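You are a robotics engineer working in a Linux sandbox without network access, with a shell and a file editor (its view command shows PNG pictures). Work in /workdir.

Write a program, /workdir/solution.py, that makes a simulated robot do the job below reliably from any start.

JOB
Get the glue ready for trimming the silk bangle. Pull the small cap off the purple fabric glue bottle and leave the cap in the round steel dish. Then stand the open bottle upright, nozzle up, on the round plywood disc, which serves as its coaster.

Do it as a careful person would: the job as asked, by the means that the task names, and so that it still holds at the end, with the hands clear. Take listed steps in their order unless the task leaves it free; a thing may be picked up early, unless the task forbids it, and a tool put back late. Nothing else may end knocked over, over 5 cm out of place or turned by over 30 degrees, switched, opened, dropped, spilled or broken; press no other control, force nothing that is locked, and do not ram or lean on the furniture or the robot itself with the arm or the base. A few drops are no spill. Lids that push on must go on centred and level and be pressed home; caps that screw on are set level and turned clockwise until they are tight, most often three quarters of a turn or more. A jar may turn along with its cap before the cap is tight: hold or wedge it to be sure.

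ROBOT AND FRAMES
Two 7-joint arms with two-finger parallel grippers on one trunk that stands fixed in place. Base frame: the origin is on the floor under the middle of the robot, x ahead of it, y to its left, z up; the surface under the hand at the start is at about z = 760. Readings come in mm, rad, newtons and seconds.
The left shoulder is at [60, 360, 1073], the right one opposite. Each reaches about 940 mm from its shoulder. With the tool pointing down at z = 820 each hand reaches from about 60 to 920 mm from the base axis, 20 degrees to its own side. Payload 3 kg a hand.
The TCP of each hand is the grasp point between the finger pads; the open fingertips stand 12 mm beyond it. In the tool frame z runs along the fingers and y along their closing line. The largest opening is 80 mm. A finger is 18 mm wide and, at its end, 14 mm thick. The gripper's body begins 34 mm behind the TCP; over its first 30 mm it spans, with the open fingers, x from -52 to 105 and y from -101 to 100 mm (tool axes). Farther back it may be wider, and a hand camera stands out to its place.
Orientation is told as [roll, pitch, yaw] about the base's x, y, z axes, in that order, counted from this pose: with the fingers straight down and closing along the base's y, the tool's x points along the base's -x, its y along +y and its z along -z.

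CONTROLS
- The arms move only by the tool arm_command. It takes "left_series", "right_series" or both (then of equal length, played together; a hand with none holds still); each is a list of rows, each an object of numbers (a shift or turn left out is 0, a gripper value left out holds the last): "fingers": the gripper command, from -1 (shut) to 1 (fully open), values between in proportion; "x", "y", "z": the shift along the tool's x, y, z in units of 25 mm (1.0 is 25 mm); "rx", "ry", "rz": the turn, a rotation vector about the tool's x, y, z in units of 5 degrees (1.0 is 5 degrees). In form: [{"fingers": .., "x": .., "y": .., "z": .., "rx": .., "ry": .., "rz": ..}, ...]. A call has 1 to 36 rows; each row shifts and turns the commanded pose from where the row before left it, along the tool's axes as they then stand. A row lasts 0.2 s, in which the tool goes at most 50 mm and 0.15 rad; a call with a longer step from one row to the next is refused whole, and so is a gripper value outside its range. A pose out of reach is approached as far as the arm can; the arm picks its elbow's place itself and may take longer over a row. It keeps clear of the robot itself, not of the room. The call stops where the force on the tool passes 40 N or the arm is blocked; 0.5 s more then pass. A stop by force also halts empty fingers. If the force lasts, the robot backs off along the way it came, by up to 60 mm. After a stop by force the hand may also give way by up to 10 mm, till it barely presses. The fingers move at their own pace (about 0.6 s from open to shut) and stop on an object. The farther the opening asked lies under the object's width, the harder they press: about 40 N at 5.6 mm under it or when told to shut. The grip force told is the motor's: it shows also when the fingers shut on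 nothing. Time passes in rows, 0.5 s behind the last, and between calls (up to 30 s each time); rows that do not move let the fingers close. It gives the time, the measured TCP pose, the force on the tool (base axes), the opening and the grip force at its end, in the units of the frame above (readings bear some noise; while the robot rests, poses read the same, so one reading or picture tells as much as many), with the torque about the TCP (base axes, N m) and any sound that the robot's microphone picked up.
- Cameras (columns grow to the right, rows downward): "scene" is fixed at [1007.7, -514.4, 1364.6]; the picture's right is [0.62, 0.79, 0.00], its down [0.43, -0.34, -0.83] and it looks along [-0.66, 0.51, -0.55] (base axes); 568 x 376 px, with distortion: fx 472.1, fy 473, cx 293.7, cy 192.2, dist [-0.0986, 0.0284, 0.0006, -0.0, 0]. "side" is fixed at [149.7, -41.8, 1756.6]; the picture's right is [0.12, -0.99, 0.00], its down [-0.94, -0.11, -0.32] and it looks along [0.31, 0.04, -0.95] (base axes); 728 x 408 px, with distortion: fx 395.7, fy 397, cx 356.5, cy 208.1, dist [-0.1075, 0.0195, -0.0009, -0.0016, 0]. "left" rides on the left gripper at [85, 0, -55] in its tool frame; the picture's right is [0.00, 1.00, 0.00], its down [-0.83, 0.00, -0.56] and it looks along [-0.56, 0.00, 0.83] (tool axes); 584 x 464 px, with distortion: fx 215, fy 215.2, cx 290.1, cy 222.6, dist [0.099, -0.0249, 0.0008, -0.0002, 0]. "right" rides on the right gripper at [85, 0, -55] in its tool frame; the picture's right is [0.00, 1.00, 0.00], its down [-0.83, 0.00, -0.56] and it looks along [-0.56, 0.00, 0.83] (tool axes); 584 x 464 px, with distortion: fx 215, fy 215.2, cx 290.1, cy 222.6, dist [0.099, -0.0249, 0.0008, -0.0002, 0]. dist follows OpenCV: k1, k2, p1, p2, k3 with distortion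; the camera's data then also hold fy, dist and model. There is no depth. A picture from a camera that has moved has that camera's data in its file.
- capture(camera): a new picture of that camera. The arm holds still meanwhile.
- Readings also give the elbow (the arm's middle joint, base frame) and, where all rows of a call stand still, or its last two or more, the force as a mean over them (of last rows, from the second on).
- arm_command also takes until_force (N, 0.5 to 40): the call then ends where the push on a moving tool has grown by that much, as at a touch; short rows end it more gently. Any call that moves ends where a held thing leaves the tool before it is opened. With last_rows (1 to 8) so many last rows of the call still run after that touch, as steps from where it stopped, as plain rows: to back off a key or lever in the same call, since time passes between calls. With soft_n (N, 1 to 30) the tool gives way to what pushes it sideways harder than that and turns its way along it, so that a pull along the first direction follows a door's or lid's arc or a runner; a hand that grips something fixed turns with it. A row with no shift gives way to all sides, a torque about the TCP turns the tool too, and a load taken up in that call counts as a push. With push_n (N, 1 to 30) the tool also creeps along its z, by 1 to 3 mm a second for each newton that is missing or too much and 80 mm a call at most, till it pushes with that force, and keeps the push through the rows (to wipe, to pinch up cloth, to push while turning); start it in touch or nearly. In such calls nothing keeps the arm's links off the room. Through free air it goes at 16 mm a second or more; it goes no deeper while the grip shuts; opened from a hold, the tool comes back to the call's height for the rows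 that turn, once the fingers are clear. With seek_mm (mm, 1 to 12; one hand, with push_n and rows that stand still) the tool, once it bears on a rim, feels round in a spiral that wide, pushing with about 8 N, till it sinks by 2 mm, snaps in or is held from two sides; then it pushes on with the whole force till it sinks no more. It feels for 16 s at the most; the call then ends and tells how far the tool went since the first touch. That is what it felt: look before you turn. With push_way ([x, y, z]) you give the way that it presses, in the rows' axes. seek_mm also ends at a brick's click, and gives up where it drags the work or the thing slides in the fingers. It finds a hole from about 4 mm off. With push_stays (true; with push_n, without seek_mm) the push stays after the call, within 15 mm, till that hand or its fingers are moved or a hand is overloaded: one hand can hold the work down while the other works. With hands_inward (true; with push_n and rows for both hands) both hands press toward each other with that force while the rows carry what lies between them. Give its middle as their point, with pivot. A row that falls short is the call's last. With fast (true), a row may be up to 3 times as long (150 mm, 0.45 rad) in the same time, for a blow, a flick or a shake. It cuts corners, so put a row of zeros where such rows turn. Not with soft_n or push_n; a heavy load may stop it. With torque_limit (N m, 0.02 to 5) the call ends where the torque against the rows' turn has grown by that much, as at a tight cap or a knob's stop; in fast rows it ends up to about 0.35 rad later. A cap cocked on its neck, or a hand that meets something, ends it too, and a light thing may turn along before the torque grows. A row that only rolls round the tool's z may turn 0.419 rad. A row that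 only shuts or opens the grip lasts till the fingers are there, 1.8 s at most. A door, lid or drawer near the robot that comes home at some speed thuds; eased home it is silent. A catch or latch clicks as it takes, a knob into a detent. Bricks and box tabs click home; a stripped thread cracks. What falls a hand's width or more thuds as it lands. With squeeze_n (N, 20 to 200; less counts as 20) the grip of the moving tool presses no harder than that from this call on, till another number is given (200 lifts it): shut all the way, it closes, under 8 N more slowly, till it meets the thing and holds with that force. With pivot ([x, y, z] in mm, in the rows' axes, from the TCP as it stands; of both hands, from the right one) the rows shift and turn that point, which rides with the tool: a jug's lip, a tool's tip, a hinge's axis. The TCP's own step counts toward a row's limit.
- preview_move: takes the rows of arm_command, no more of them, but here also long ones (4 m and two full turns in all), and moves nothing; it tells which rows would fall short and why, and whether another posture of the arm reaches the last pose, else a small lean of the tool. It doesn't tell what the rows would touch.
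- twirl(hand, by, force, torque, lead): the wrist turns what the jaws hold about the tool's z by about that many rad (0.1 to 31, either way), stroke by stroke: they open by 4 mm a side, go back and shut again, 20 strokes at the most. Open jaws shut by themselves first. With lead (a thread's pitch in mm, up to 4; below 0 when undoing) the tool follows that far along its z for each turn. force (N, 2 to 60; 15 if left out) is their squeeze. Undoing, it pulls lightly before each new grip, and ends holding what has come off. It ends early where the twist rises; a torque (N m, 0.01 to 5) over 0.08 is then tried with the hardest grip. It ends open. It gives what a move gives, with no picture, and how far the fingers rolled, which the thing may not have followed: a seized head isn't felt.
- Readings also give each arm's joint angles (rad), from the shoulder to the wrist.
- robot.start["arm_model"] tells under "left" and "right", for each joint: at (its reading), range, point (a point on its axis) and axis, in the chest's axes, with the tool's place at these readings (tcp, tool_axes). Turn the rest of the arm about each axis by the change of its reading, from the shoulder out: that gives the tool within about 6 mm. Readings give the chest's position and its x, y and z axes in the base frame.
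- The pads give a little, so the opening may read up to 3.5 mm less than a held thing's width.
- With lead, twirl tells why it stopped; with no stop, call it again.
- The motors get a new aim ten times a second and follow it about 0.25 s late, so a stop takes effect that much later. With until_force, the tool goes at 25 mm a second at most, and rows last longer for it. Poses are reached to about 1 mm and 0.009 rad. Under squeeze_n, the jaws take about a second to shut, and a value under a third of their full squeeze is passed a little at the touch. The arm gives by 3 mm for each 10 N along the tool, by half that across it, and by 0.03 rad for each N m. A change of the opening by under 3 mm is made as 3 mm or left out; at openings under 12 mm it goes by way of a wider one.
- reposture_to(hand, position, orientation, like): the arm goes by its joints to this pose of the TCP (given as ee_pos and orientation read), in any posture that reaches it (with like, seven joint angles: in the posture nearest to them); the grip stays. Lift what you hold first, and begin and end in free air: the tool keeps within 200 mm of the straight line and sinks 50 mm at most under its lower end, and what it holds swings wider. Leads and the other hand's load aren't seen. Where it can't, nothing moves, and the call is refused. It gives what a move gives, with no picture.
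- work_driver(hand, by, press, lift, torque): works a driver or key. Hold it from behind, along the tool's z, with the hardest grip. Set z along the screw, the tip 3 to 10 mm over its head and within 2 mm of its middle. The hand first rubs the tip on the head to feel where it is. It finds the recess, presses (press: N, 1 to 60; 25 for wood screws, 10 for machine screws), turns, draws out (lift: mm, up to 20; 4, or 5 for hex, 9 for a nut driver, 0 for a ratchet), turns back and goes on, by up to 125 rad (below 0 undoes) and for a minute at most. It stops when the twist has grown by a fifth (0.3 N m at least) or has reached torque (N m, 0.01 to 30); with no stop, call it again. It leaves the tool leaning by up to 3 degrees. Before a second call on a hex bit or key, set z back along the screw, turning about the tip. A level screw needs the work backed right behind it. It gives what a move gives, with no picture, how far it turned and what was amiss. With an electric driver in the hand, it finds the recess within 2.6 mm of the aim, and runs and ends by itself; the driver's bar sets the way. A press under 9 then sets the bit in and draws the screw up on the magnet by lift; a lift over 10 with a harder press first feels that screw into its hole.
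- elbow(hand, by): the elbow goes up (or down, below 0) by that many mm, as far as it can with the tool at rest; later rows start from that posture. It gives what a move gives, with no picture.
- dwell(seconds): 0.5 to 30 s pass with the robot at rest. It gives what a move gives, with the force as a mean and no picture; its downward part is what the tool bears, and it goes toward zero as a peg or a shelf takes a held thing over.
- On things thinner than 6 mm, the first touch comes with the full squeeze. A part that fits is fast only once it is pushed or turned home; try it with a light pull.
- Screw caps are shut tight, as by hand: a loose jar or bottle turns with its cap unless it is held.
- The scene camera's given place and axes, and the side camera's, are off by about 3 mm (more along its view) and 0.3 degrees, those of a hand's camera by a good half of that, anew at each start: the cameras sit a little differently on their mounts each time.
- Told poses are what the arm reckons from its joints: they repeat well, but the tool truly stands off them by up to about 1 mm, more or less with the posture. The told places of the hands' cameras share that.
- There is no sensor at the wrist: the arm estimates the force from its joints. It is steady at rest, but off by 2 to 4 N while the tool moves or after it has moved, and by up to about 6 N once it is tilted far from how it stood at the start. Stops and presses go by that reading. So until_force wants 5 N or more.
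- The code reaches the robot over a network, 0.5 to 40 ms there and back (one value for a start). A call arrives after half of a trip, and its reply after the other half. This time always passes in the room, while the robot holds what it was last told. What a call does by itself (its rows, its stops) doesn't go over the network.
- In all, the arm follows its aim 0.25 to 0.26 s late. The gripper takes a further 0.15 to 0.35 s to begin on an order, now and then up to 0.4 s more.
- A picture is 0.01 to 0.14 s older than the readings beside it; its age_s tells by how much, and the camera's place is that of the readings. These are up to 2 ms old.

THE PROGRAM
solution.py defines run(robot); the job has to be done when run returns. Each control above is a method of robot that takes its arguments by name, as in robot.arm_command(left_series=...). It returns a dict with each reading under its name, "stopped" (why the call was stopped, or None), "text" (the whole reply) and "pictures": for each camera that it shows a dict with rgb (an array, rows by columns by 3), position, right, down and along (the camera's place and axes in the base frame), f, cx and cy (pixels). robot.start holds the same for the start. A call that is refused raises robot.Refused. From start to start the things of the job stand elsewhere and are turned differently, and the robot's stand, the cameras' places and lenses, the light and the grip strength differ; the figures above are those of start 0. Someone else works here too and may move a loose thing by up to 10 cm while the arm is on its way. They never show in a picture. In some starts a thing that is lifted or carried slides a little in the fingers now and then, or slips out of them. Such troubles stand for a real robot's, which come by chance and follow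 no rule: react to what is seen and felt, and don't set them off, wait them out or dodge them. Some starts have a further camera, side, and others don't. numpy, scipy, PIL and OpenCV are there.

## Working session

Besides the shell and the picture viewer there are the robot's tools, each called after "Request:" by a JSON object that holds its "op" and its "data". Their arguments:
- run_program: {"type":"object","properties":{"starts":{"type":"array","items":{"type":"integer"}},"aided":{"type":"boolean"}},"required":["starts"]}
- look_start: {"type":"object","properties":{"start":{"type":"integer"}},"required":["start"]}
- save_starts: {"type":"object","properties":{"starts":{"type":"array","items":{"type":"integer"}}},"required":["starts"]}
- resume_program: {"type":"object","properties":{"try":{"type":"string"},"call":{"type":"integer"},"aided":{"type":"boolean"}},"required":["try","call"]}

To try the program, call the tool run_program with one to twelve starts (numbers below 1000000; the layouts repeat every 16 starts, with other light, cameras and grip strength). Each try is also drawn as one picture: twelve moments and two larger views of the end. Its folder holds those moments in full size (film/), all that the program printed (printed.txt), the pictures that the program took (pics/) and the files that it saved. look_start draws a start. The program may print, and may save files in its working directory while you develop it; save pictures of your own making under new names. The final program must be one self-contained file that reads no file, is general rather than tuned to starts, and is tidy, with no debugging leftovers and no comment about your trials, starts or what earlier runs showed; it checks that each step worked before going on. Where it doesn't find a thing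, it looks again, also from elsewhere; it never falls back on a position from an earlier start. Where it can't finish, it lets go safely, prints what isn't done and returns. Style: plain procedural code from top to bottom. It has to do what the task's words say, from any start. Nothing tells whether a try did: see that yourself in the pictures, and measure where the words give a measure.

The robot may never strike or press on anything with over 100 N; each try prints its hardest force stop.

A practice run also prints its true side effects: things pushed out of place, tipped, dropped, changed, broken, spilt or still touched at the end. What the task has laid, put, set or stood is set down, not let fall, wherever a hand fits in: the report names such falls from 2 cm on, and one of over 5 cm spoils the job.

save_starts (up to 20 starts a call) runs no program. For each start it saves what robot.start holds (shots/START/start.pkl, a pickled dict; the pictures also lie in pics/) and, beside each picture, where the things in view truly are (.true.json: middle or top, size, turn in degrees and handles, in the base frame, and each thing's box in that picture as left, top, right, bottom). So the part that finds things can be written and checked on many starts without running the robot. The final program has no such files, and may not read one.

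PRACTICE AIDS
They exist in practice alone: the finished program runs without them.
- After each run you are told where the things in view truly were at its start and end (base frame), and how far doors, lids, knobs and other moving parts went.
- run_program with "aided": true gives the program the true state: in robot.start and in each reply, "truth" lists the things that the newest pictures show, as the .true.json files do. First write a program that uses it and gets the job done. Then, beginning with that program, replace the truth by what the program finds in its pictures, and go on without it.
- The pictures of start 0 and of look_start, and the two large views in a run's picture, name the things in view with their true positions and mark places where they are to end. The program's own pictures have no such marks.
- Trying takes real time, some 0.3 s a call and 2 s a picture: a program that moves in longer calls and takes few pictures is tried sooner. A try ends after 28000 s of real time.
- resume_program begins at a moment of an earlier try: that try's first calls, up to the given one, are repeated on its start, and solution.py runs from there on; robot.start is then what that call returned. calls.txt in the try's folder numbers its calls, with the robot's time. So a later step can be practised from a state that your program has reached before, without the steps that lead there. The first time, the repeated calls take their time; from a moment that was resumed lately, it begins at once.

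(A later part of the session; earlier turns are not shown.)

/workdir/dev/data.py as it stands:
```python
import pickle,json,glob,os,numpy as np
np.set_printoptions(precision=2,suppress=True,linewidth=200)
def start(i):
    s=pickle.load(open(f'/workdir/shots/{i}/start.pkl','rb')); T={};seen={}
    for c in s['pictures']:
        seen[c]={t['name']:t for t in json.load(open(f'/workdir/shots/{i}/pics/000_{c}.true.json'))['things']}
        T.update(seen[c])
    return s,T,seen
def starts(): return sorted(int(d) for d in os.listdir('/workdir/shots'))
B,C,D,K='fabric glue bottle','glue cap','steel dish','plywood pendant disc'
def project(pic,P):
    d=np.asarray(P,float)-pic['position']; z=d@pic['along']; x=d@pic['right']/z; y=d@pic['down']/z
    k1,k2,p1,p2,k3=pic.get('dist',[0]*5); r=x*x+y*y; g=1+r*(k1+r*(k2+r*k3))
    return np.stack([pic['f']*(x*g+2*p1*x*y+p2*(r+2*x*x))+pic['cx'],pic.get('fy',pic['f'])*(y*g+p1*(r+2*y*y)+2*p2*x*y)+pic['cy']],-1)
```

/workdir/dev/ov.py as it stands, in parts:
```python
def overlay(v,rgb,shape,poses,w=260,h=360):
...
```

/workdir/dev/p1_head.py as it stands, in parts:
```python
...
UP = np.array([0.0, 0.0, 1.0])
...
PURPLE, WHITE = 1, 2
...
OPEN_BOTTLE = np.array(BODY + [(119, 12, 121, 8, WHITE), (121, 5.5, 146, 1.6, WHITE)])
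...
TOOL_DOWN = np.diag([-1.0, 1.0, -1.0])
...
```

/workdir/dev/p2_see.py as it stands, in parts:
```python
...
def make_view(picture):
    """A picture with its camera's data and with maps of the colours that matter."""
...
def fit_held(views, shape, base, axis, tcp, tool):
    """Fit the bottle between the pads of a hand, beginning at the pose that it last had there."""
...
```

```bash
cd /workdir; cut -c1-230 runs/005_start0/dbg.txt; cat runs/005_start0/printed.txt; ls runs/005_start0
```

```text
1 1.4 L travel<survey [449, 260, 1060] [0, 0, 0] F [2, 2, 0] w 79.9 79.9 q [0.2, -0.4, 0.1, 2.5, 0.0, 1.0, 0.2]  
2 2.9 R travel<survey [450, -160, 1060] [0, 0, 0] F [0, 1, 1] w 79.9 79.9 q [0.3, -0.3, 0.2, 2.4, 0.1, 1.0, 0.4]  
3   pic scene look_everywhere<survey [('ttle', [682, 53, 779], 90), ('dish', [454, 283, 776], 0), ('disc', [384, -287, 761], 0), (' cap', [619, 49, 779], 90)]
4   pic right look_everywhere<survey [('ttle', [682, 53, 779], 90), ('dish', [454, 283, 776], 0), ('disc', [384, -287, 761], 0), (' cap', [619, 49, 779], 90)]
5   pic left look_everywhere<survey [('ttle', [682, 53, 779], 90), ('dish', [454, 283, 776], 0), ('disc', [384, -287, 761], 0), (' cap', [619, 49, 779], 90)]
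6   pic side look_everywhere<survey [('ttle', [682, 53, 779], 90), ('dish', [454, 283, 776], 0), ('disc', [384, -287, 761], 0), (' cap', [619, 49, 779], 90)]
7   pic scene look_everywhere<search [('ttle', [682, 53, 779], 90), ('dish', [454, 283, 776], 0), ('disc', [384, -287, 761], 0), (' cap', [619, 49, 779], 90)]
8   pic right look_everywhere<search [('ttle', [682, 53, 779], 90), ('dish', [454, 283, 776], 0), ('disc', [384, -287, 761], 0), (' cap', [619, 49, 779], 90)]
9   pic left look_everywhere<search [('ttle', [682, 53, 779], 90), ('dish', [454, 283, 776], 0), ('disc', [384, -287, 761], 0), (' cap', [619, 49, 779], 90)]
10   pic side look_everywhere<search [('ttle', [682, 53, 779], 90), ('dish', [454, 283, 776], 0), ('disc', [384, -287, 761], 0), (' cap', [619, 49, 779], 90)]
11 7.1 L travel<make_way_for [450, 404, 1041] [0, 0, 0] F [2, 1, 1] w 79.9 79.9 q [0.0, -0.4, -0.1, 2.6, -0.1, 1.0, -0.0]  
12 9.7 R travel<close_in_on_bottle [644, 53, 1010] [0, -12, 6] F [-3, -1, 1] w 79.9 79.9 q [0.4, 0.5, 0.3, 1.6, -0.3, 0.9, 0.7]  
13 11.4 R travel<close_in_on_bottle [645, 52, 906] [0, -12, 6] F [0, 0, 0] w 79.9 79.9 q [0.4, 0.6, 0.2, 1.7, -0.4, 0.7, 0.8]  
14   pic right close_in_on_bottle<pick_up_bottle [('ttle', [682, 53, 779], 90), ('dish', [454, 283, 776], 0), ('disc', [384, -287, 761], 0), (' cap', [619, 49, 779], 90)]
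15 13.2 R close_in_on_bottle<pick_up_bottle [661, 51, 842] [0, -12, 4] F [-1, 0, 1] w 79.9 79.9 q [0.5, 0.8, 0.2, 1.6, -0.4, 0.6, 0.8]  
16   pic right close_in_on_bottle<pick_up_bottle [('ttle', [682, 53, 779], 90), ('dish', [454, 283, 776], 0), ('disc', [384, -287, 761], 0), (' cap', [619, 49, 779], 90)]
17 14.7 R open_to<pick_up_bottle [661, 51, 842] [0, -12, 4] F [-1, 0, 0] w 79.9 59.9 q [0.5, 0.8, 0.2, 1.6, -0.4, 0.6, 0.8]  
18 15.9 R pick_up_bottle<hold_bottle [667, 52, 823] [0, -12, 4] F [0, 2, 1] w 79.9 59.9 q [0.5, 0.8, 0.2, 1.6, -0.4, 0.6, 0.8]  
19 19.8 R pick_up_bottle<hold_bottle [676, 53, 779] [0, -12, 3] F [-1, 1, 0] w 79.9 59.9 q [0.5, 0.9, 0.1, 1.5, -0.4, 0.6, 0.8]  
20 21.3 R shut<pick_up_bottle [676, 53, 779] [0, -12, 3] F [-1, 0, 0] w 79.9 37.7 q [0.5, 0.9, 0.1, 1.5, -0.4, 0.6, 0.8]  
    hold h=79.1 slant=12.1 err [-0.1 -0.4  0. ] tilt 90.0/90
21 23.9 R pick_up_bottle<hold_bottle [676, 52, 894] [0, -12, 3] F [0, 2, 0] w 79.9 37.7 q [0.5, 0.7, 0.2, 1.5, -0.3, 0.7, 0.8]  
22 29.2 R carry<pull_cap_off [531, -2, 889] [0, 78, -89] F [-3, 1, -1] w 79.9 37.7 q [-0.3, 0.6, 0.8, 2.2, 1.6, 0.9, 0.4]  
23   pic right pull_cap_off [('ttle', [531, -2, 883], 0), ('dish', [454, 283, 776], 0), ('disc', [384, -287, 761], 0), (' cap', [531, -1, 946], 0)]
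    hold h=78.4 slant=12.0 err [0.4 0.3 0.7] tilt 0.6/0
24 34.2 L pull_cap_off [531, 118, 1002] [-1, 65, 90] F [0, 1, 0] w 79.9 37.7 q [0.2, 0.1, 0.0, 2.4, 1.4, 1.1, 0.8]  
25   pic left pull_cap_off [('ttle', [531, -2, 883], 0), ('dish', [454, 283, 776], 0), ('disc', [384, -287, 761], 0), (' cap', [531, -1, 946], 0)]
26   pic right pull_cap_off [('ttle', [531, -2, 883], 0), ('dish', [454, 283, 776], 0), ('disc', [384, -287, 761], 0), (' cap', [531, -1, 946], 0)]
    hold h=78.7 slant=11.8 err [0.5 0.4 0.4] tilt 0.7/0
27 35.6 R carry<pull_cap_off [530, 0, 889] [0, 78, -90] F [-3, 1, -2] w 79.9 37.7 q [-0.3, 0.6, 0.8, 2.2, 1.6, 0.9, 0.4]  
28 37.2 L open_to<pull_cap_off [531, 118, 1002] [-1, 65, 90] F [0, 1, 0] w 35.9 37.7 q [0.2, 0.1, 0.0, 2.4, 1.4, 1.1, 0.8]  
29 38.7 L pull_cap_off [531, 45, 968] [0, 65, 90] F [1, 1, 0] w 35.9 37.7 q [0.2, 0.2, 0.1, 2.3, 1.5, 1.0, 0.7]  
30   pic left pull_cap_off [('ttle', [530, 0, 882], 0), ('dish', [454, 283, 776], 0), ('disc', [384, -287, 761], 0), (' cap', [530, 0, 945], 0)]
31   pic right pull_cap_off [('ttle', [530, 0, 882], 0), ('dish', [454, 283, 776], 0), ('disc', [384, -287, 761], 0), (' cap', [530, 0, 945], 0)]
    hold h=79.1 slant=11.9 err [0.4 0.1 0.5] tilt 0.7/0
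32 40.1 L pull_cap_off [531, 27, 958] [0, 65, 90] F [0, 1, 1] w 35.9 37.7 q [0.3, 0.2, 0.1, 2.3, 1.6, 1.0, 0.7]  
33 42.7 L pull_cap_off [532, 0, 945] [0, 65, 90] F [0, 1, 0] w 35.9 37.7 q [0.3, 0.3, 0.2, 2.2, 1.6, 0.9, 0.7]  
34 44.4 L shut<pull_cap_off [531, 0, 945] [0, 65, 90] F [-2, 0, 1] w 11.5 37.7 q [0.3, 0.3, 0.2, 2.2, 1.6, 0.9, 0.7]  
35 47.8 L pull_cap_off [532, 1, 979] [0, 65, 90] F [0, 0, -1] w 11.5 37.7 q [0.3, 0.2, 0.2, 2.2, 1.6, 0.9, 0.8] pop 
36 50.1 L pull_cap_off [532, 120, 979] [0, 65, 90] F [1, -1, 0] w 11.5 37.7 q [0.1, 0.1, 0.1, 2.4, 1.4, 1.1, 0.7]  
37   pic right pull_cap_off [('ttle', [530, 0, 883], 0), ('dish', [454, 283, 776], 0), ('disc', [384, -287, 761], 0), (' cap', [532, 120, 979], 1)]
38 52.8 L locate_dish<leave_cap_in_dish [526, 217, 922] [0, 27, 38] F [0, 1, 2] w 0.0 37.7 q [0.2, 0.2, -0.0, 2.2, 0.4, 1.1, 0.6] thud stopped in row 12 (left hand): the held thing left the tool; the commanded pose is now the meas
39 dwell
40 56.1 L open_to<get_clear [526, 217, 922] [0, 27, 38] F [1, 1, 2] w 24.1 37.7 q [0.2, 0.2, -0.0, 2.2, 0.4, 1.1, 0.6]  
41 58.1 L back_off<get_clear [555, 239, 994] [0, 27, 38] F [0, -1, 0] w 24.1 37.7 q [0.2, 0.2, -0.0, 2.0, 0.3, 1.3, 0.6]  
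42 60.0 L open_to<pick_up_cap [555, 239, 994] [0, 27, 38] F [0, -1, 0] w 79.9 37.7 q [0.2, 0.2, -0.0, 2.0, 0.3, 1.3, 0.6]  
43   pic scene look_everywhere<search [('ttle', [530, 0, 882], 0), ('dish', [454, 283, 776], 0), ('disc', [384, -287, 761], 0), (' cap', [567, 373, 775], 0)]
44   pic right look_everywhere<search [('ttle', [530, 0, 882], 0), ('dish', [454, 283, 776], 0), ('disc', [384, -287, 761], 0), (' cap', [567, 373, 775], 0)]
45   pic left look_everywhere<search [('ttle', [530, 0, 882], 0), ('dish', [454, 283, 776], 0), ('disc', [384, -287, 761], 0), (' cap', [567, 373, 775], 0)]
46   pic side look_everywhere<search [('ttle', [530, 0, 882], 0), ('dish', [454, 283, 776], 0), ('disc', [384, -287, 761], 0), (' cap', [567, 373, 775], 0)]
47 64.2 R carry<make_way_for [531, -98, 889] [0, 78, -90] F [-2, 0, -2] w 79.9 37.7 q [-0.5, 0.5, 0.7, 2.3, 1.5, 1.0, 0.4]  
48 66.2 L travel<pick_up_cap [397, 154, 1009] [0, 0, 30] F [2, 2, 2] w 79.9 28.9 q [0.3, -0.4, 0.2, 2.6, 0.1, 0.9, 1.0]  
49 dwell
50 69.5 R open_to<get_clear [531, -97, 889] [0, 78, -90] F [-3, 0, 0] w 79.9 59.6 q [-0.5, 0.6, 0.7, 2.3, 1.5, 1.0, 0.4]  
51 71.3 R back_off<get_clear [531, -176, 906] [0, 78, -90] F [-2, 1, 0] w 79.9 59.6 q [-0.6, 0.5, 0.6, 2.3, 1.3, 1.2, 0.5]  
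52   pic scene look_everywhere<search [('ttle', [530, -97, 833], 0), ('dish', [454, 283, 776], 0), ('disc', [384, -287, 761], 0)]
53   pic right look_everywhere<search [('ttle', [530, -97, 833], 0), ('dish', [454, 283, 776], 0), ('disc', [384, -287, 761], 0)]
54   pic left look_everywhere<search [('ttle', [530, -97, 833], 0), ('dish', [454, 283, 776], 0), ('disc', [384, -287, 761], 0)]
55   pic side look_everywhere<search [('ttle', [530, -97, 833], 0), ('dish', [454, 283, 776], 0), ('disc', [384, -287, 761], 0)]
56 74.5 L travel<search [451, 286, 1010] [0, 0, 0] F [0, 1, 1] w 79.9 59.6 q [0.3, -0.4, -0.1, 2.6, -0.0, 0.9, 0.2]  
57   pic scene look_everywhere<search [('ttle', [530, -97, 833], 0), ('dish', [454, 283, 776], 0), ('disc', [384, -287, 761], 0)]
58   pic right look_everywhere<search [('ttle', [530, -97, 833], 0), ('dish', [454, 283, 776], 0), ('disc', [384, -287, 761], 0)]
59   pic left look_everywhere<search [('ttle', [530, -97, 833], 0), ('dish', [454, 283, 776], 0), ('disc', [384, -287, 761], 0)]
60   pic side look_everywhere<search [('ttle', [530, -97, 833], 0), ('dish', [454, 283, 776], 0), ('disc', [384, -287, 761], 0)]
61 77.2 L travel<search [451, 480, 1010] [0, 0, 0] F [1, 2, 1] w 79.9 59.6 q [0.0, -0.4, -0.3, 2.6, -0.2, 0.9, -0.2]  
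62   pic scene look_everywhere<search [('ttle', [530, -97, 833], 0), ('dish', [454, 283, 776], 0), ('disc', [384, -287, 761], 0)]
63   pic right look_everywhere<search [('ttle', [530, -97, 833], 0), ('dish', [454, 283, 776], 0), ('disc', [384, -287, 761], 0)]
64   pic left look_everywhere<search [('ttle', [530, -97, 833], 0), ('dish', [454, 283, 776], 0), ('disc', [384, -287, 761], 0)]
65   pic side look_everywhere<search [('ttle', [530, -97, 833], 0), ('dish', [454, 283, 776], 0), ('disc', [384, -287, 761], 0)]
66 80.0 L travel<pick_up_cap [573, 370, 1010] [0, 0, -31] F [1, 1, 1] w 79.9 59.6 q [0.2, -0.0, -0.3, 2.3, -0.0, 0.9, -0.6]  
67 82.1 L travel<pick_up_cap [574, 371, 841] [0, 0, -32] F [2, 1, 1] w 79.9 59.6 q [0.3, 0.3, -0.3, 2.4, 0.2, 0.5, -0.7]  
68   pic left pick_up_cap<leave_cap_in_dish [('ttle', [530, -97, 833], 0), ('dish', [454, 283, 776], 0), ('disc', [384, -287, 761], 0), (' cap', [567, 373, 775], 0)]
69 83.8 L open_to<pick_up_cap [573, 371, 841] [0, 0, -32] F [2, 1, 1] w 23.7 59.6 q [0.3, 0.3, -0.3, 2.4, 0.2, 0.5, -0.7]  
70 85.2 L pick_up_cap<leave_cap_in_dish [575, 371, 806] [0, 0, -31] F [1, 1, 1] w 23.7 59.6 q [0.2, 0.4, -0.2, 2.3, 0.2, 0.4, -0.7]  
71 89.3 L pick_up_cap<leave_cap_in_dish [575, 371, 774] [0, 0, -31] F [1, 0, 2] w 23.7 59.6 q [0.2, 0.5, -0.2, 2.3, 0.2, 0.4, -0.7]  
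72 90.9 L shut<pick_up_cap [575, 371, 774] [0, 0, -31] F [1, 0, 2] w 11.8 59.6 q [0.2, 0.5, -0.2, 2.3, 0.2, 0.4, -0.7]  
73 92.8 L pick_up_cap<leave_cap_in_dish [575, 371, 844] [0, 0, -31] F [1, 0, 0] w 11.8 59.6 q [0.2, 0.3, -0.2, 2.3, 0.2, 0.5, -0.7]  
74 95.0 L locate_dish<leave_cap_in_dish [522, 285, 882] [0, 0, 0] F [1, 1, 0] w 11.8 59.6 q [0.5, 0.1, -0.3, 2.5, 0.1, 0.5, 0.1]  
75   pic left locate_dish<leave_cap_in_dish [('ttle', [530, -97, 833], 0), ('dish', [454, 283, 776], 0), ('disc', [384, -287, 761], 0), (' cap', [513, 285, 883], 1)]
76 96.8 L locate_dish<leave_cap_in_dish [452, 285, 821] [0, 0, 0] F [2, 1, 0] w 11.8 59.6 q [0.5, 0.1, -0.2, 2.7, 0.1, 0.3, 0.1]  
77   pic left locate_dish<leave_cap_in_dish [('ttle', [530, -97, 833], 0), ('dish', [454, 283, 776], 0), ('disc', [384, -287, 761], 0), (' cap', [444, 285, 822], 1)]
78 99.2 L leave_cap_in_dish [452, 284, 796] [0, 0, 0] F [1, 0, 2] w 11.8 59.6 q [0.4, 0.2, -0.2, 2.7, 0.2, 0.2, 0.1]  
79 102.1 L leave_cap_in_dish [452, 284, 783] [0, 0, 0] F [1, 0, 3] w 11.5 59.6 q [0.4, 0.3, -0.1, 2.7, 0.2, 0.2, 0.0]  
80 103.3 L open_to<leave_cap_in_dish [452, 284, 783] [0, 0, 0] F [0, 0, 3] w 21.5 59.6 q [0.4, 0.3, -0.1, 2.7, 0.2, 0.2, 0.0]  
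81 104.8 L back_off<leave_cap_in_dish [452, 285, 832] [0, 0, 0] F [2, 1, 0] w 21.5 59.6 q [0.5, 0.1, -0.2, 2.7, 0.1, 0.3, 0.1]  
82 106.3 L leave_cap_in_dish [493, 285, 892] [0, 0, 0] F [0, 0, 0] w 21.5 59.6 q [0.4, 0.0, -0.3, 2.6, 0.0, 0.5, 0.2]  
83   pic scene look_everywhere<search [('ttle', [530, -97, 833], 0), ('dish', [454, 283, 776], 0), ('disc', [384, -287, 761], 0), (' cap', [444, 285, 782], 0)]
84   pic right look_everywhere<search [('ttle', [530, -97, 833], 0), ('dish', [454, 283, 776], 0), ('disc', [384, -287, 761], 0), (' cap', [444, 285, 782], 0)]
85   pic left look_everywhere<search [('ttle', [530, -97, 833], 0), ('dish', [454, 283, 776], 0), ('disc', [384, -287, 761], 0), (' cap', [444, 285, 782], 0)]
86   pic side look_everywhere<search [('ttle', [530, -97, 833], 0), ('dish', [454, 283, 776], 0), ('disc', [384, -287, 761], 0), (' cap', [444, 285, 782], 0)]
87 109.1 L travel<search [492, 285, 1010] [0, 0, 0] F [2, 1, -1] w 21.5 59.6 q [0.5, -0.3, -0.3, 2.5, -0.1, 0.9, 0.3]  
88 110.2 L travel<search [452, 285, 1009] [0, 0, 0] F [2, 1, 1] w 21.5 59.6 q [0.5, -0.4, -0.3, 2.6, -0.1, 0.9, 0.3]  
89   pic scene look_everywhere<search [('ttle', [530, -97, 833], 0), ('dish', [454, 283, 776], 0), ('disc', [384, -287, 761], 0), (' cap', [444, 285, 782], 0)]
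90   pic right look_everywhere<search [('ttle', [530, -97, 833], 0), ('dish', [454, 283, 776], 0), ('disc', [384, -287, 761], 0), (' cap', [444, 285, 782], 0)]
91   pic left look_everywhere<search [('ttle', [530, -97, 833], 0), ('dish', [454, 283, 776], 0), ('disc', [384, -287, 761], 0), (' cap', [444, 285, 782], 0)]
92   pic side look_everywhere<search [('ttle', [530, -97, 833], 0), ('dish', [454, 283, 776], 0), ('disc', [384, -287, 761], 0), (' cap', [444, 285, 782], 0)]
93 112.5 R open_to<pick_up_bottle [531, -176, 906] [0, 78, -90] F [-3, -1, 0] w 21.5 79.5 q [-0.6, 0.5, 0.6, 2.3, 1.3, 1.2, 0.5]  
94   pic scene look_everywhere<search [('ttle', [530, -97, 833], 0), ('dish', [454, 283, 776], 0), ('disc', [384, -287, 761], 0), (' cap', [444, 285, 782], 0)]
95   pic right look_everywhere<search [('ttle', [530, -97, 833], 0), ('dish', [454, 283, 776], 0), ('disc', [384, -287, 761], 0), (' cap', [444, 285, 782], 0)]
96   pic left look_everywhere<search [('ttle', [530, -97, 833], 0), ('dish', [454, 283, 776], 0), ('disc', [384, -287, 761], 0), (' cap', [444, 285, 782], 0)]
97   pic side look_everywhere<search [('ttle', [530, -97, 833], 0), ('dish', [454, 283, 776], 0), ('disc', [384, -287, 761], 0), (' cap', [444, 285, 782], 0)]
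98 115.5 R travel<close_in_on_bottle [531, -175, 1010] [0, 78, -90] F [-3, 2, -1] w 21.5 79.5 q [-0.7, 0.2, 0.7, 2.4, 1.4, 1.3, 0.7]  
99 116.9 R travel<close_in_on_bottle [530, -221, 1010] [-1, 78, -90] F [-2, 0, 1] w 21.5 79.5 q [-0.7, 0.2, 0.6, 2.4, 1.3, 1.4, 0.7]  
100 118.8 R travel<close_in_on_bottle [530, -222, 867] [-1, 78, -90] F [-2, 2, 0] w 21.5 79.5 q [-0.7, 0.6, 0.6, 2.3, 1.2, 1.2, 0.4]  
101   pic right close_in_on_bottle<pick_up_bottle [('ttle', [530, -97, 833], 0), ('dish', [454, 283, 776], 0), ('disc', [384, -287, 761], 0)]
102 120.5 R close_in_on_bottle<pick_up_bottle [530, -152, 854] [1, 78, -89] F [-2, -1, -1] w 21.5 79.5 q [-0.6, 0.6, 0.6, 2.3, 1.3, 1.1, 0.4]  
103   pic right close_in_on_bottle<pick_up_bottle [('ttle', [530, -97, 833], 0), ('dish', [454, 283, 776], 0), ('disc', [384, -287, 761], 0)]
104 122.0 R open_to<pick_up_bottle [530, -152, 854] [1, 78, -89] F [-2, -1, -1] w 21.5 59.6 q [-0.6, 0.6, 0.6, 2.3, 1.3, 1.1, 0.4]  
105 123.2 R pick_up_bottle<hold_bottle [530, -136, 850] [-1, 78, -91] F [-3, 0, 0] w 21.5 59.6 q [-0.5, 0.6, 0.6, 2.3, 1.4, 1.0, 0.4]  
106 127.1 R pick_up_bottle<hold_bottle [530, -93, 840] [-1, 78, -91] F [-2, 1, 0] w 21.5 59.6 q [-0.5, 0.7, 0.7, 2.2, 1.4, 1.0, 0.4]  
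107 128.7 R shut<pick_up_bottle [530, -93, 840] [0, 78, -90] F [-1, 1, 0] w 21.5 38.1 q [-0.5, 0.7, 0.7, 2.2, 1.4, 1.0, 0.4]  
    hold h=78.7 slant=11.7 err [0.4 4.1 1. ] tilt 0.0/0
108 130.1 R pick_up_bottle<hold_bottle [530, -93, 892] [0, 78, -90] F [-2, 0, 1] w 21.5 7.0 q [-0.5, 0.5, 0.7, 2.3, 1.5, 1.0, 0.4]  stopped in row 4 (right hand): the held thing left the tool; the commanded pose is now the measure
109 dwell
110 133.7 R open_to<get_clear [530, -93, 891] [0, 78, -90] F [-2, 0, 1] w 21.5 60.3 q [-0.5, 0.6, 0.7, 2.3, 1.5, 1.0, 0.4]  
111 135.6 R back_off<get_clear [530, -171, 908] [0, 78, -90] F [-2, 0, 0] w 21.5 60.3 q [-0.6, 0.5, 0.6, 2.3, 1.3, 1.2, 0.5]  
112 136.9 R open_to<pick_up_bottle [530, -171, 908] [0, 78, -90] F [-2, 0, 0] w 21.5 79.9 q [-0.6, 0.5, 0.6, 2.3, 1.3, 1.2, 0.5]  
113   pic scene look_everywhere<search [('ttle', [531, -98, 833], 0), ('dish', [454, 283, 776], 0), ('disc', [384, -287, 761], 0), (' cap', [444, 285, 782], 0)]
114   pic right look_everywhere<search [('ttle', [531, -98, 833], 0), ('dish', [454, 283, 776], 0), ('disc', [384, -287, 761], 0), (' cap', [444, 285, 782], 0)]
115   pic left look_everywhere<search [('ttle', [531, -98, 833], 0), ('dish', [454, 283, 776], 0), ('disc', [384, -287, 761], 0), (' cap', [444, 285, 782], 0)]
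116   pic side look_everywhere<search [('ttle', [531, -98, 833], 0), ('dish', [454, 283, 776], 0), ('disc', [384, -287, 761], 0), (' cap', [444, 285, 782], 0)]
117 140.0 R travel<close_in_on_bottle [530, -172, 1010] [0, 78, -90] F [-2, 1, -2] w 21.5 79.9 q [-0.7, 0.2, 0.7, 2.4, 1.4, 1.3, 0.7]  
118 141.4 R travel<close_in_on_bottle [530, -222, 1010] [0, 78, -90] F [-2, 1, 0] w 21.5 79.9 q [-0.7, 0.2, 0.6, 2.4, 1.3, 1.4, 0.7]  
119 143.3 R travel<close_in_on_bottle [530, -223, 867] [-1, 78, -91] F [-3, 1, 1] w 21.5 79.9 q [-0.7, 0.6, 0.6, 2.3, 1.2, 1.2, 0.4]  
120   pic right close_in_on_bottle<pick_up_bottle [('ttle', [531, -98, 833], 0), ('dish', [454, 283, 776], 0), ('disc', [384, -287, 761], 0)]
121 145.0 R close_in_on_bottle<pick_up_bottle [530, -154, 853] [1, 78, -89] F [-2, 0, -2] w 21.5 79.9 q [-0.6, 0.6, 0.6, 2.3, 1.3, 1.1, 0.4]  
122   pic right close_in_on_bottle<pick_up_bottle [('ttle', [531, -98, 833], 0), ('dish', [454, 283, 776], 0), ('disc', [384, -287, 761], 0)]
123 146.6 R open_to<pick_up_bottle [530, -154, 853] [1, 78, -89] F [-2, 0, -2] w 21.5 59.9 q [-0.6, 0.6, 0.6, 2.3, 1.3, 1.1, 0.4]  
124 147.7 R pick_up_bottle<hold_bottle [532, -139, 850] [1, 78, -89] F [-3, 0, 0] w 21.5 59.9 q [-0.5, 0.6, 0.6, 2.3, 1.4, 1.0, 0.4]  
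125 151.8 R pick_up_bottle<hold_bottle [530, -93, 840] [-1, 78, -91] F [-1, 0, 0] w 21.5 59.9 q [-0.5, 0.7, 0.7, 2.2, 1.4, 1.0, 0.4]  
126 153.4 R shut<pick_up_bottle [530, -93, 840] [-1, 78, -91] F [-1, 0, -1] w 21.5 38.1 q [-0.5, 0.7, 0.7, 2.2, 1.4, 1.0, 0.4]  
    hold h=79.5 slant=11.8 err [1.  3.9 1. ] tilt 0.0/0
127 155.1 R pick_up_bottle<hold_bottle [531, -94, 894] [0, 78, -90] F [-3, -1, -2] w 21.5 38.1 q [-0.5, 0.5, 0.7, 2.3, 1.5, 1.0, 0.4]  
128 157.8 R carry<bring_bottle_over_disc [378, -283, 890] [0, 78, -90] F [-3, 1, -1] w 21.5 38.1 q [-0.9, 0.2, 0.5, 2.7, 1.1, 1.4, 0.3]  
129 159.4 L open_to<bring_bottle_over_disc [453, 285, 1009] [0, 0, 0] F [1, 1, 1] w 79.9 38.1 q [0.5, -0.4, -0.3, 2.6, -0.1, 0.9, 0.3]  
130 162.9 L travel<bring_bottle_over_disc [330, -180, 1010] [0, -30, -65] F [2, 2, 0] w 79.9 38.1 q [0.9, 0.1, 0.2, 2.3, -0.0, 0.2, -0.0]  
131 164.5 L travel<bring_bottle_over_disc [331, -180, 925] [0, -30, -65] F [2, 1, 1] w 79.9 38.1 q [1.0, 0.3, 0.1, 2.4, -0.0, -0.0, -0.0]  
132   pic left bring_bottle_over_disc<stand_bottle_on_disc [('ttle', [378, -288, 882], 1), ('dish', [454, 283, 776], 0), ('disc', [384, -287, 761], 0)]
133   pic right bring_bottle_over_disc<stand_bottle_on_disc [('ttle', [378, -288, 882], 1), ('dish', [454, 283, 776], 0), ('disc', [384, -287, 761], 0)]
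    hold h=75.2 slant=19.1 err [-0.2  1.9  4.9] tilt 7.0/1
134 166.5 R carry<bring_bottle_over_disc [383, -280, 854] [0, 71, -90] F [-3, 1, 0] w 79.9 38.1 q [-0.8, 0.3, 0.5, 2.7, 1.1, 1.2, 0.3]  
135   pic left bring_bottle_over_disc<stand_bottle_on_disc [('ttle', [383, -286, 847], 7), ('dish', [454, 283, 776], 0), ('disc', [384, -287, 761], 0)]
136   pic right bring_bottle_over_disc<stand_bottle_on_disc [('ttle', [383, -286, 847], 7), ('dish', [454, 283, 776], 0), ('disc', [384, -287, 761], 0)]
    hold h=76.0 slant=18.1 err [0.3 1.6 3.8] tilt 0.5/7
137 167.9 R carry<set_bottle_down [384, -279, 848] [0, 72, -90] F [-3, 2, -2] w 79.9 38.1 q [-0.8, 0.3, 0.5, 2.7, 1.2, 1.2, 0.2]  
138 169.6 R carry<set_bottle_down [384, -279, 844] [0, 72, -90] F [-3, 3, 0] w 79.9 38.1 q [-0.8, 0.3, 0.5, 2.7, 1.2, 1.2, 0.2]  stopped in row 6 (right hand): the force on the tool changed by as much as was asked; the commanded p
139 170.6 R carry<set_bottle_down [384, -279, 844] [0, 72, -90] F [-3, 3, 0] w 79.9 38.1 q [-0.8, 0.3, 0.5, 2.7, 1.2, 1.2, 0.2]  stopped in row 2 (right hand): the force on the tool changed by as much as was asked; the commanded p
140 171.7 R carry<set_bottle_down [384, -279, 844] [0, 72, -90] F [-3, 2, 0] w 79.9 38.1 q [-0.8, 0.3, 0.5, 2.7, 1.1, 1.2, 0.2]  stopped in row 3 (right hand): the force on the tool changed by as much as was asked; the commanded p
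141 173.2 R open_to<set_bottle_down [384, -279, 844] [0, 72, -90] F [-3, 2, 0] w 79.9 69.9 q [-0.8, 0.3, 0.5, 2.7, 1.1, 1.2, 0.2]  
142 174.8 R back_off<set_bottle_down [384, -327, 860] [0, 72, -90] F [-2, 2, 1] w 79.9 69.9 q [-0.9, 0.3, 0.4, 2.6, 1.0, 1.3, 0.3]  
143 176.3 R set_bottle_down<stand_bottle_on_disc [383, -374, 915] [0, 72, -90] F [-2, 0, -1] w 79.9 69.9 q [-1.0, 0.1, 0.4, 2.6, 0.9, 1.5, 0.4]  
144   pic left stand_bottle_on_disc [('ttle', [385, -293, 836], 0), ('dish', [454, 283, 776], 0), ('disc', [384, -287, 761], 0)]
145   pic right stand_bottle_on_disc [('ttle', [385, -293, 836], 0), ('dish', [454, 283, 776], 0), ('disc', [384, -287, 761], 0)]
146 178.2 L withdraw [330, -120, 1010] [0, -30, -65] F [-1, 0, 1] w 79.9 69.9 q [0.8, -0.1, 0.3, 2.5, 0.2, 0.2, -0.3]  
147 180.0 R withdraw [384, -394, 1010] [0, 72, -90] F [-2, 0, -1] w 79.9 69.9 q [-1.0, -0.1, 0.3, 2.6, 0.9, 1.7, 0.5]  
Trying again: the left hand lost what it held
Trying again: the right hand lost what it held
Trying again: the right hand lost what it held
The job is done.
calls.txt
dbg.txt
film
film.png
log.pkl
pics
printed.txt
solution.py
```

```bash
cd /workdir; cat dev/ov.py dev/t4.py dev/mont.py; for s in 1 7 8; do echo == $s; grep -n "hold h\|thud\|left the tool" runs/005_start$s/dbg.txt | cut -c1-200; done
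```

```text
def overlay(v,rgb,shape,poses,w=260,h=360):
    cv,win=draw(v,shape,*poses[0]); cen=np.array([(win[1].start+win[1].stop)/4,(win[0].start+win[0].stop)/4]); k=min(h/(cv.shape[0]/2),w/(cv.shape[1]/2))*0.8
    A=np.array([[k,0,w/2-k*cen[0]],[0,k,h/2-k*cen[1]]])
    im=cv2.warpAffine(rgb,A,(w,h),flags=cv2.INTER_CUBIC)
    for p,col in zip(poses,[(255,60,0),(255,255,0)]):
        cv,win=draw(v,shape,*p)
        for m in (cv==1,cv>0):
            for c in cv2.findContours(m.astype(np.uint8),cv2.RETR_LIST,cv2.CHAIN_APPROX_NONE)[0]:
                q=(c[:,0]+[win[1].start,win[0].start]-0.5)/2
                cv2.polylines(im,[(q@A[:,:2].T+A[:,2]).round().astype(np.int32)],True,col,1)
    return im
import sys,time,pickle,glob; sys.path.insert(0,'/workdir/dev')
from data import B,C,D,K
exec(open('/workdir/dev/p1_head.py').read()+open('/workdir/dev/p2_see.py').read())
np.set_printoptions(precision=1,suppress=True,linewidth=200,sign=' ')
DOWN=np.diag([-1.,1,-1])
cases=[]
for s in (0,1,3,4,5,6):
    L={};T={}
    for tag,c,r,rd in pickle.load(open(f'/workdir/runs/003_start{s}/log.pkl','rb')):
        T.update({t['name']:t for t in r['truth']}); L.setdefault(tag,[[],None,rd]); L[tag][0].append(make_view(r['pictures'][c])); L[tag][1]=dict(T)
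    for tag,(V,T,rd) in L.items():
        if s==0 and tag=='off': continue
        cases.append((s,tag,V,T,rd))
        if tag in('off','over'): cases.append((s,tag+'R',V[1:],T,rd))
def ev(v,pn,wn,k,lum,sig):
    p,g=v['purple'],v['green']; n=np.clip(1-p-g,0,1)
    w=1-g+1e-3
    shade=np.clip((v['light']-cv2.GaussianBlur(v['light']*w,(0,0),sig)/cv2.GaussianBlur(w,(0,0),sig))*3,-1,1)*n*lum
    for col,votes,sg in ((PURPLE,p-g+pn*n,-1),(WHITE,wn*n-p-g,1)):
        v['evidence'][col]=cv2.resize(votes-k*cv2.GaussianBlur(votes,(0,0),sig)+sg*shade,None,fx=2,fy=2)
for par in eval(sys.argv[1]):
    E={}
    rs=np.random.RandomState(1)
    for s,tag,V,T,rd in cases:
        if tag not in ('gripped','up','cap120','off','over','near','end','offR','overR','pre150'): continue
        for v in V: ev(v,*par)
        sh=CAPPED_BOTTLE if tag in('gripped','up','cap120','pre150') else OPEN_BOTTLE
        P=np.array(rd['right_ee_pos']);R=Rotation.from_euler('xyz',rd['right_orientation']).as_matrix()@DOWN
        ph=np.radians(12+rs.uniform(-8,8)); ax=R@[np.cos(ph),0,-np.sin(ph)]; base=P-(78+rs.uniform(-8,8))*ax+R[:,2]*rs.uniform(-3,3)
        b,a=find_bottle(V,sh) if tag in('end','pre150') else fit_held(V,sh,base,ax,P,R)
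        e=R.T@(b+73*a-T[B]['centre'])
        E.setdefault(tag,[]).append((np.hypot(e[0],e[2]),abs(angle(a,UP)-T[B]['tilt'])))
    print(par,' '.join(f"{t} {np.mean(v,0)[0]:.1f}/{np.max(v,0)[0]:.1f},{np.mean(v,0)[1]:.1f}/{np.max(v,0)[1]:.1f}" for t,v in E.items()))
import sys
from PIL import Image, ImageDraw
def mont(files,out,cols=4,w=438):
    ims=[Image.open(f).convert('RGB') for f in files]
    ims=[i.resize((w,int(i.size[1]*w/i.size[0])),Image.LANCZOS) for i in ims]
    h=max(i.size[1] for i in ims)
    M=Image.new('RGB',(w*cols,h*((len(ims)+cols-1)//cols)))
    for k,(im,f) in enumerate(zip(ims,files)):
        ImageDraw.Draw(im).text((3,3),'/'.join(f.split('/')[-3::2]),fill=(255,255,0))
        M.paste(im,((k%cols)*w,(k//cols)*h))
    M.save(out)
if __name__=='__main__':
    mont(sys.argv[4:],sys.argv[1],int(sys.argv[2]),int(sys.argv[3]))
== 1
21:    hold h=79.5 slant=12.3 err [-0.3 -1.1  0. ] tilt 90.0/90
25:    hold h=78.8 slant=12.5 err [ 0.1 -1.4  2.3] tilt 0.5/0
29:    hold h=79.5 slant=12.5 err [ 0.3 -1.   1.7] tilt 0.5/0
35:    hold h=79.2 slant=12.4 err [-0.2 -0.2  2.1] tilt 0.9/1
63:    hold h=77.2 slant=14.1 err [ 0.1 -0.3  4.8] tilt 2.0/0
67:    hold h=82.1 slant=15.4 err [ 0.2 -0.7  5.3] tilt 2.1/1
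== 7
21:    hold h=79.3 slant=11.9 err [0.2 0.2 0. ] tilt 90.0/90
22:21 22.3 R pick_up_bottle<hold_bottle [626, 103, 837] [0, -12, 4] F [-1, 0, 0] w 80.1 2.6 q [0.6, 0.8, 0.2, 1.6, -0.4, 0.6, 0.9]  stopped in row 5 (right hand): the held thing left the tool; the com
41:    hold h=78.9 slant=12.0 err [ 0.6 -0.7  0. ] tilt 90.0/90
45:    hold h=79.2 slant=12.2 err [ 0.4  1.1 -0.4] tilt 0.7/0
49:    hold h=79.6 slant=11.9 err [ 0.3  0.7 -0.8] tilt 0.7/0
55:    hold h=79.3 slant=12.2 err [-0.3  0.6 -0.7] tilt 1.0/1
82:    hold h=77.8 slant=14.2 err [-0.6  1.7  0.6] tilt 2.2/0
86:    hold h=77.5 slant=16.1 err [-0.9  1.6  1.2] tilt 2.2/3
== 8
21:    hold h=79.2 slant=12.2 err [-3.9  0.8  0. ] tilt 90.0/90
22:21 23.5 R pick_up_bottle<hold_bottle [672, 104, 831] [0, -12, 4] F [1, 0, -1] w 79.9 0.0 q [0.5, 0.9, 0.2, 1.4, -0.4, 0.7, 0.8]  stopped in row 4 (right hand): the held thing left the tool; the com
41:    hold h=78.9 slant=12.2 err [-3.4 -0.2  0. ] tilt 90.0/90
45:    hold h=81.5 slant=11.9 err [0.8 4.6 1.4] tilt 0.6/0
49:    hold h=81.8 slant=11.8 err [-0.2  4.5  0.6] tilt 0.7/1
55:    hold h=85.4 slant=12.1 err [0.5 4.6 0.4] tilt 0.3/0
83:    hold h=85.6 slant=10.8 err [-0.9  4.   0.7] tilt 1.5/0
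87:    hold h=81.7 slant=13.8 err [-1.6  2.   4.3] tilt 3.4/1
```

```bash
cd /workdir; cat > dev/t5.py <<'EOF'
import sys,time,pickle,glob; sys.path.insert(0,'/workdir/dev')
from data import B,C,D,K
exec(open('/workdir/dev/p1_head.py').read()+open('/workdir/dev/p2_see.py').read()+open('/workdir/dev/ov.py').read())
from PIL import Image
np.set_printoptions(precision=1,suppress=True,linewidth=200,sign=' ')
def truepose(T,rd=None):
    b=T[B]; return b
if __name__=='__main__':
    ims=[]
    for s,idx in eval(sys.argv[1]):
        L=pickle.load(open(f'/workdir/runs/{s}/log.pkl','rb'))
        for i in idx:
            who,c,r,rd,T=L[i]; v=make_view(r['pictures'][c]); b=T[B]; print(s,i,who,c,b)
            ax=UP; base=np.array(b['centre'])-73*ax
            ims.append(overlay(v,r['pictures'][c]['rgb'],OPEN_BOTTLE,[(base,ax)],380,500))
    Image.fromarray(np.hstack(ims)).save('/workdir/pics/o.png')
EOF
python3 - <<'EOF'
import pickle
for s in (0,8):
    L=pickle.load(open(f'/workdir/runs/005_start{s}/log.pkl','rb'))
    print([(i,w[:8],c) for i,(w,c,*_) in enumerate(L) if c in('left','right') and 'look_every' not in w])
EOF
```

```text
[(8, 'close_in', 'right'), (9, 'close_in', 'right'), (10, 'pull_cap', 'right'), (11, 'pull_cap', 'left'), (12, 'pull_cap', 'right'), (13, 'pull_cap', 'left'), (14, 'pull_cap', 'right'), (15, 'pull_cap', 'right'), (32, 'pick_up_', 'left'), (33, 'locate_d', 'left'), (34, 'locate_d', 'left'), (47, 'close_in', 'right'), (48, 'close_in', 'right'), (53, 'close_in', 'right'), (54, 'close_in', 'right'), (55, 'bring_bo', 'left'), (56, 'bring_bo', 'right'), (57, 'bring_bo', 'left'), (58, 'bring_bo', 'right'), (59, 'stand_bo', 'left'), (60, 'stand_bo', 'right')]
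[(8, 'close_in', 'right'), (9, 'close_in', 'right'), (14, 'close_in', 'right'), (15, 'close_in', 'right'), (16, 'pull_cap', 'right'), (17, 'pull_cap', 'left'), (18, 'pull_cap', 'right'), (19, 'pull_cap', 'left'), (20, 'pull_cap', 'right'), (21, 'pull_cap', 'right'), (22, 'locate_d', 'left'), (23, 'locate_d', 'left'), (28, 'bring_bo', 'left'), (29, 'bring_bo', 'right'), (30, 'bring_bo', 'left'), (31, 'bring_bo', 'right'), (32, 'stand_bo', 'left'), (33, 'stand_bo', 'right')]
```

```bash
cd /workdir; python3 dev/t5.py "[('005_start0',[48,55,56]),('005_start8',[28,29])]"
```

```text
005_start0 48 close_in_on_bottle<pick_up_bottle right {'name': 'fabric glue bottle', 'centre': [530.0, -97.0, 833.0], 'size': [38.0, 38.0, 146.0], 'yaw': -15.0, 'tilt': 0, 'foot_top_z': [760.0, 906.0]}
005_start0 55 bring_bottle_over_disc<stand_bottle_on_disc left {'name': 'fabric glue bottle', 'centre': [378.0, -288.0, 882.0], 'size': [38.0, 38.0, 146.0], 'yaw': -18.0, 'tilt': 1, 'foot_top_z': [809.0, 956.0]}
005_start0 56 bring_bottle_over_disc<stand_bottle_on_disc right {'name': 'fabric glue bottle', 'centre': [378.0, -288.0, 882.0], 'size': [38.0, 38.0, 146.0], 'yaw': -18.0, 'tilt': 1, 'foot_top_z': [809.0, 956.0]}
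005_start8 28 bring_bottle_over_disc<stand_bottle_on_disc left {'name': 'fabric glue bottle', 'centre': [606.0, -37.0, 882.0], 'size': [38.0, 38.0, 146.0], 'yaw': -15.0, 'tilt': 0, 'foot_top_z': [809.0, 955.0]}
005_start8 29 bring_bottle_over_disc<stand_bottle_on_disc right {'name': 'fabric glue bottle', 'centre': [606.0, -37.0, 882.0], 'size': [38.0, 38.0, 146.0], 'yaw': -15.0, 'tilt': 0, 'foot_top_z': [809.0, 955.0]}
```

View /workdir/pics/o.png

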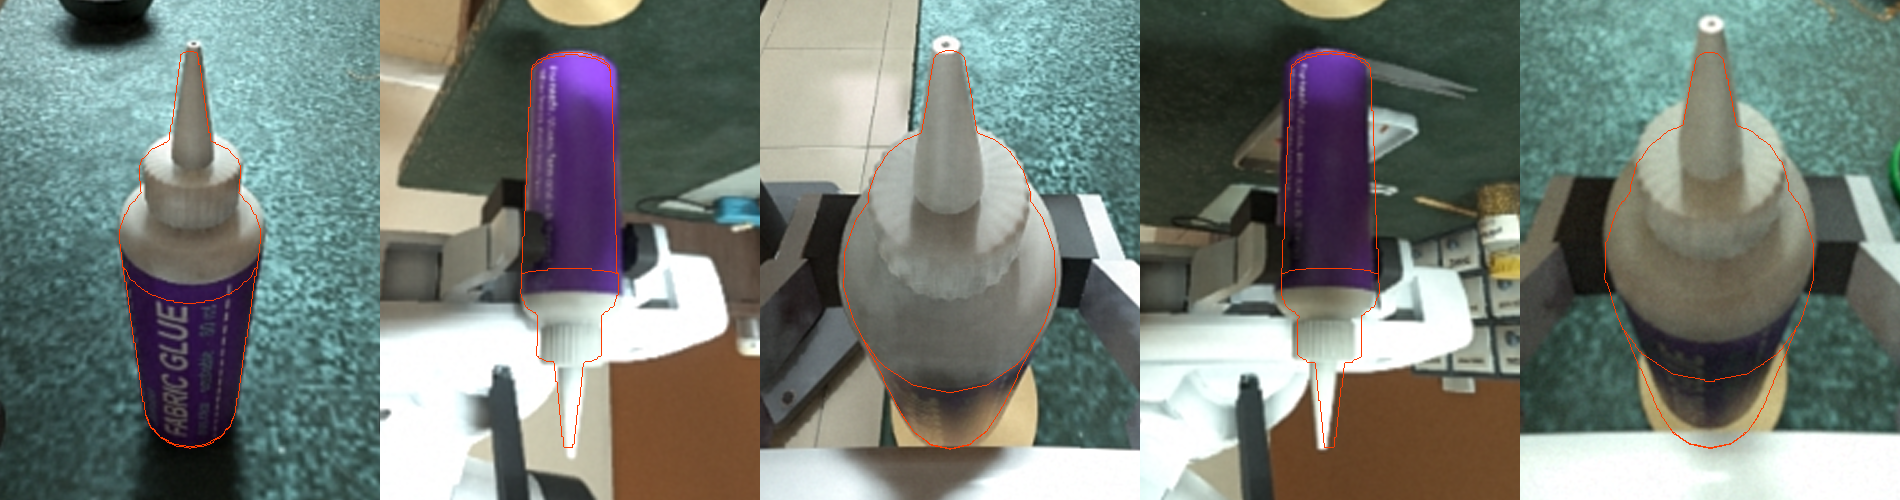

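```bash
cd /workdir; cat > dev/t6.py <<'EOF'
import sys,time,pickle,glob; sys.path.insert(0,'/workdir/dev')
from data import B,C,D,K
exec(open('/workdir/dev/p1_head.py').read()+open('/workdir/dev/p2_see.py').read())
np.set_printoptions(precision=1,suppress=True,linewidth=200,sign=' ')
def shapes(top,tip):
    body=[(0,19,1.5,19,WHITE),(1.5,19,top,19,PURPLE),(top,19,99,19,WHITE),(99,19,103.5,17,WHITE),(103.5,17,107,11.5,WHITE),(107,12,120,12,WHITE)]
    return np.array(body+[(120,12,121,8,WHITE),(121,7,151,4.3,PURPLE)]),np.array(body+[(120,12,121,8,WHITE),(121,5.5,tip,1.6,WHITE)])
cases=[]
for f in sorted(glob.glob('/workdir/runs/%s*/log.pkl'%sys.argv[1])):
    L=pickle.load(open(f,'rb'))
    for i,(who,c,r,rd,T) in enumerate(L[:-1]):
        if c=='left' and L[i+1][1]=='right' and who.split('<')[0] in('pull_cap_off','bring_bottle_over_disc'):
            cases.append((f.split('/')[-2],who[:5],[make_view(r['pictures']['left']),make_view(L[i+1][2]['pictures']['right'])],L[i+1][4],rd))
for s,tag,V,T,rd in cases:
    rs=np.random.RandomState(1); out=[]
    P=np.array(rd['right_ee_pos']);R=Rotation.from_euler('xyz',rd['right_orientation']).as_matrix()@TOOL_DOWN
    ph=np.radians(12+rs.uniform(-5,5)); ax=R@[np.cos(ph),0,-np.sin(ph)]; base=P-(78+rs.uniform(-5,5))*ax+R[:,2]*rs.uniform(-3,3)
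    for top,sel in ((92,[0,1]),(98,[0,1]),(98,[0]),(98,[1])):
        sh=shapes(top,147)[tag!='pull_']
        b,a=fit_held([V[k] for k in sel],sh,base,ax,P,R)
        out.append('%s %4.1f'%(b+73*a-T[B]['centre'],np.degrees(a[1])))
    print(s,tag,T[B]['tilt'],' | '.join(out))
EOF
python3 dev/t6.py 005
```

```text
005_start0 pull_ 0 [ 0.5  0.4  0.2]  0.7 | [ 0.5 -0.2  0.8]  0.4 | [-1.3  4.   0.3] -0.9 | [ 0.6 -0.4  1.2]  0.3
005_start0 pull_ 0 [ 0.5  0.1  0.3] -0.1 | [ 0.5 -0.   0.5] -0.3 | [-1.6  3.9  1.8] -0.3 | [ 0.6 -0.1  0.6] -0.3
005_start0 bring 1 [-0.4  1.7  4.9] -7.5 | [-0.1  2.7  0.4] -3.8 | [-1.   7.1  1.7] -1.3 | [ 0.5 -1.8 -1.1]  3.7
005_start0 bring 7 [ 0.2  1.7  3.3]  0.2 | [ 0.8  1.8 -0.5]  3.7 | [-0.4  6.9  1.5]  5.5 | [ 0.8 -4.1 -1.8] 12.6
005_start1 pull_ 0 [ 0.3 -0.9  1.4]  0.2 | [ 0.3 -0.9  1.2]  0.2 | [ 0.1  2.5  1.4] -0.2 | [ 0.4 -1.2  1.7]  0.1
005_start1 pull_ 1 [-0.2 -0.2  2. ] -0.2 | [-0.2 -0.2  1.9] -0.0 | [-0.4  1.3 -0.3] -0.6 | [-0.1 -0.6  2.5] -0.2
005_start1 bring 0 [ 0.3 -0.4  3.3] -0.9 | [ 0.7 -1.9  1. ]  2.3 | [-2.1  2.7  0.7]  0.5 | [ 1.  -2.   2.7]  1.5
005_start1 bring 1 [ 0.4 -0.7  4.9] -1.9 | [ 1.2 -2.8  1.4]  4.3 | [-1.1  0.6  1.5]  1.4 | [ 1.4 -4.2  0.8]  7.1
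005_start7 pull_ 0 [ 0.4  0.7 -0.9]  0.3 | [ 0.5  0.6 -0.9]  0.3 | [-1.1  1.3  0.6]  0.1 | [ 0.5  0.7 -1. ]  0.3
005_start7 pull_ 1 [-0.2  0.8 -0.9] -0.3 | [-0.2  0.8 -0.9] -0.4 | [-1.4  0.2  1.5] -0.1 | [-0.1  1.2 -1.5] -0.2
005_start7 bring 0 [-0.6  1.7 -1.3] -1.2 | [-0.4  0.8 -2.8] -0.6 | [-1.   2.9 -2.6]  0.7 | [-0.1  0.1 -0.7] -0.2
005_start7 bring 3 [-0.9  1.8  0.6] -2.1 | [-0.  -0.1 -2.1]  1.9 | [-0.5  2.  -2.1]  2.9 | [ 0.  -1.5 -1.3]  4.2
005_start8 pull_ 1 [-0.1  4.5  0.4]  0.1 | [-0.2  3.7  1.3] -0.4 | [-0.5  0.5  2.3] -1.0 | [-0.2  4.6  0.2]  0.3
005_start8 pull_ 0 [ 0.6  4.8 -0.2] -0.0 | [ 0.6  3.8  1.1] -0.7 | [ 0.3  1.   6.1]  0.3 | [ 0.7  5.3 -0.9]  0.2
005_start8 bring 0 [-1.3  5.6  3.2] -4.4 | [-0.9  2.3  0.1]  1.9 | [-3.6  3.7 -0.2] -0.8 | [ 0.1  2.8  0.7]  0.9
005_start8 bring 1 [-0.9  0.7  4.2] -2.0 | [-0.6  2.6 -0.2]  0.6 | [-3.9  3.8  0.2] -1.1 | [ 0.3  3.2  0.1] -0.2
```

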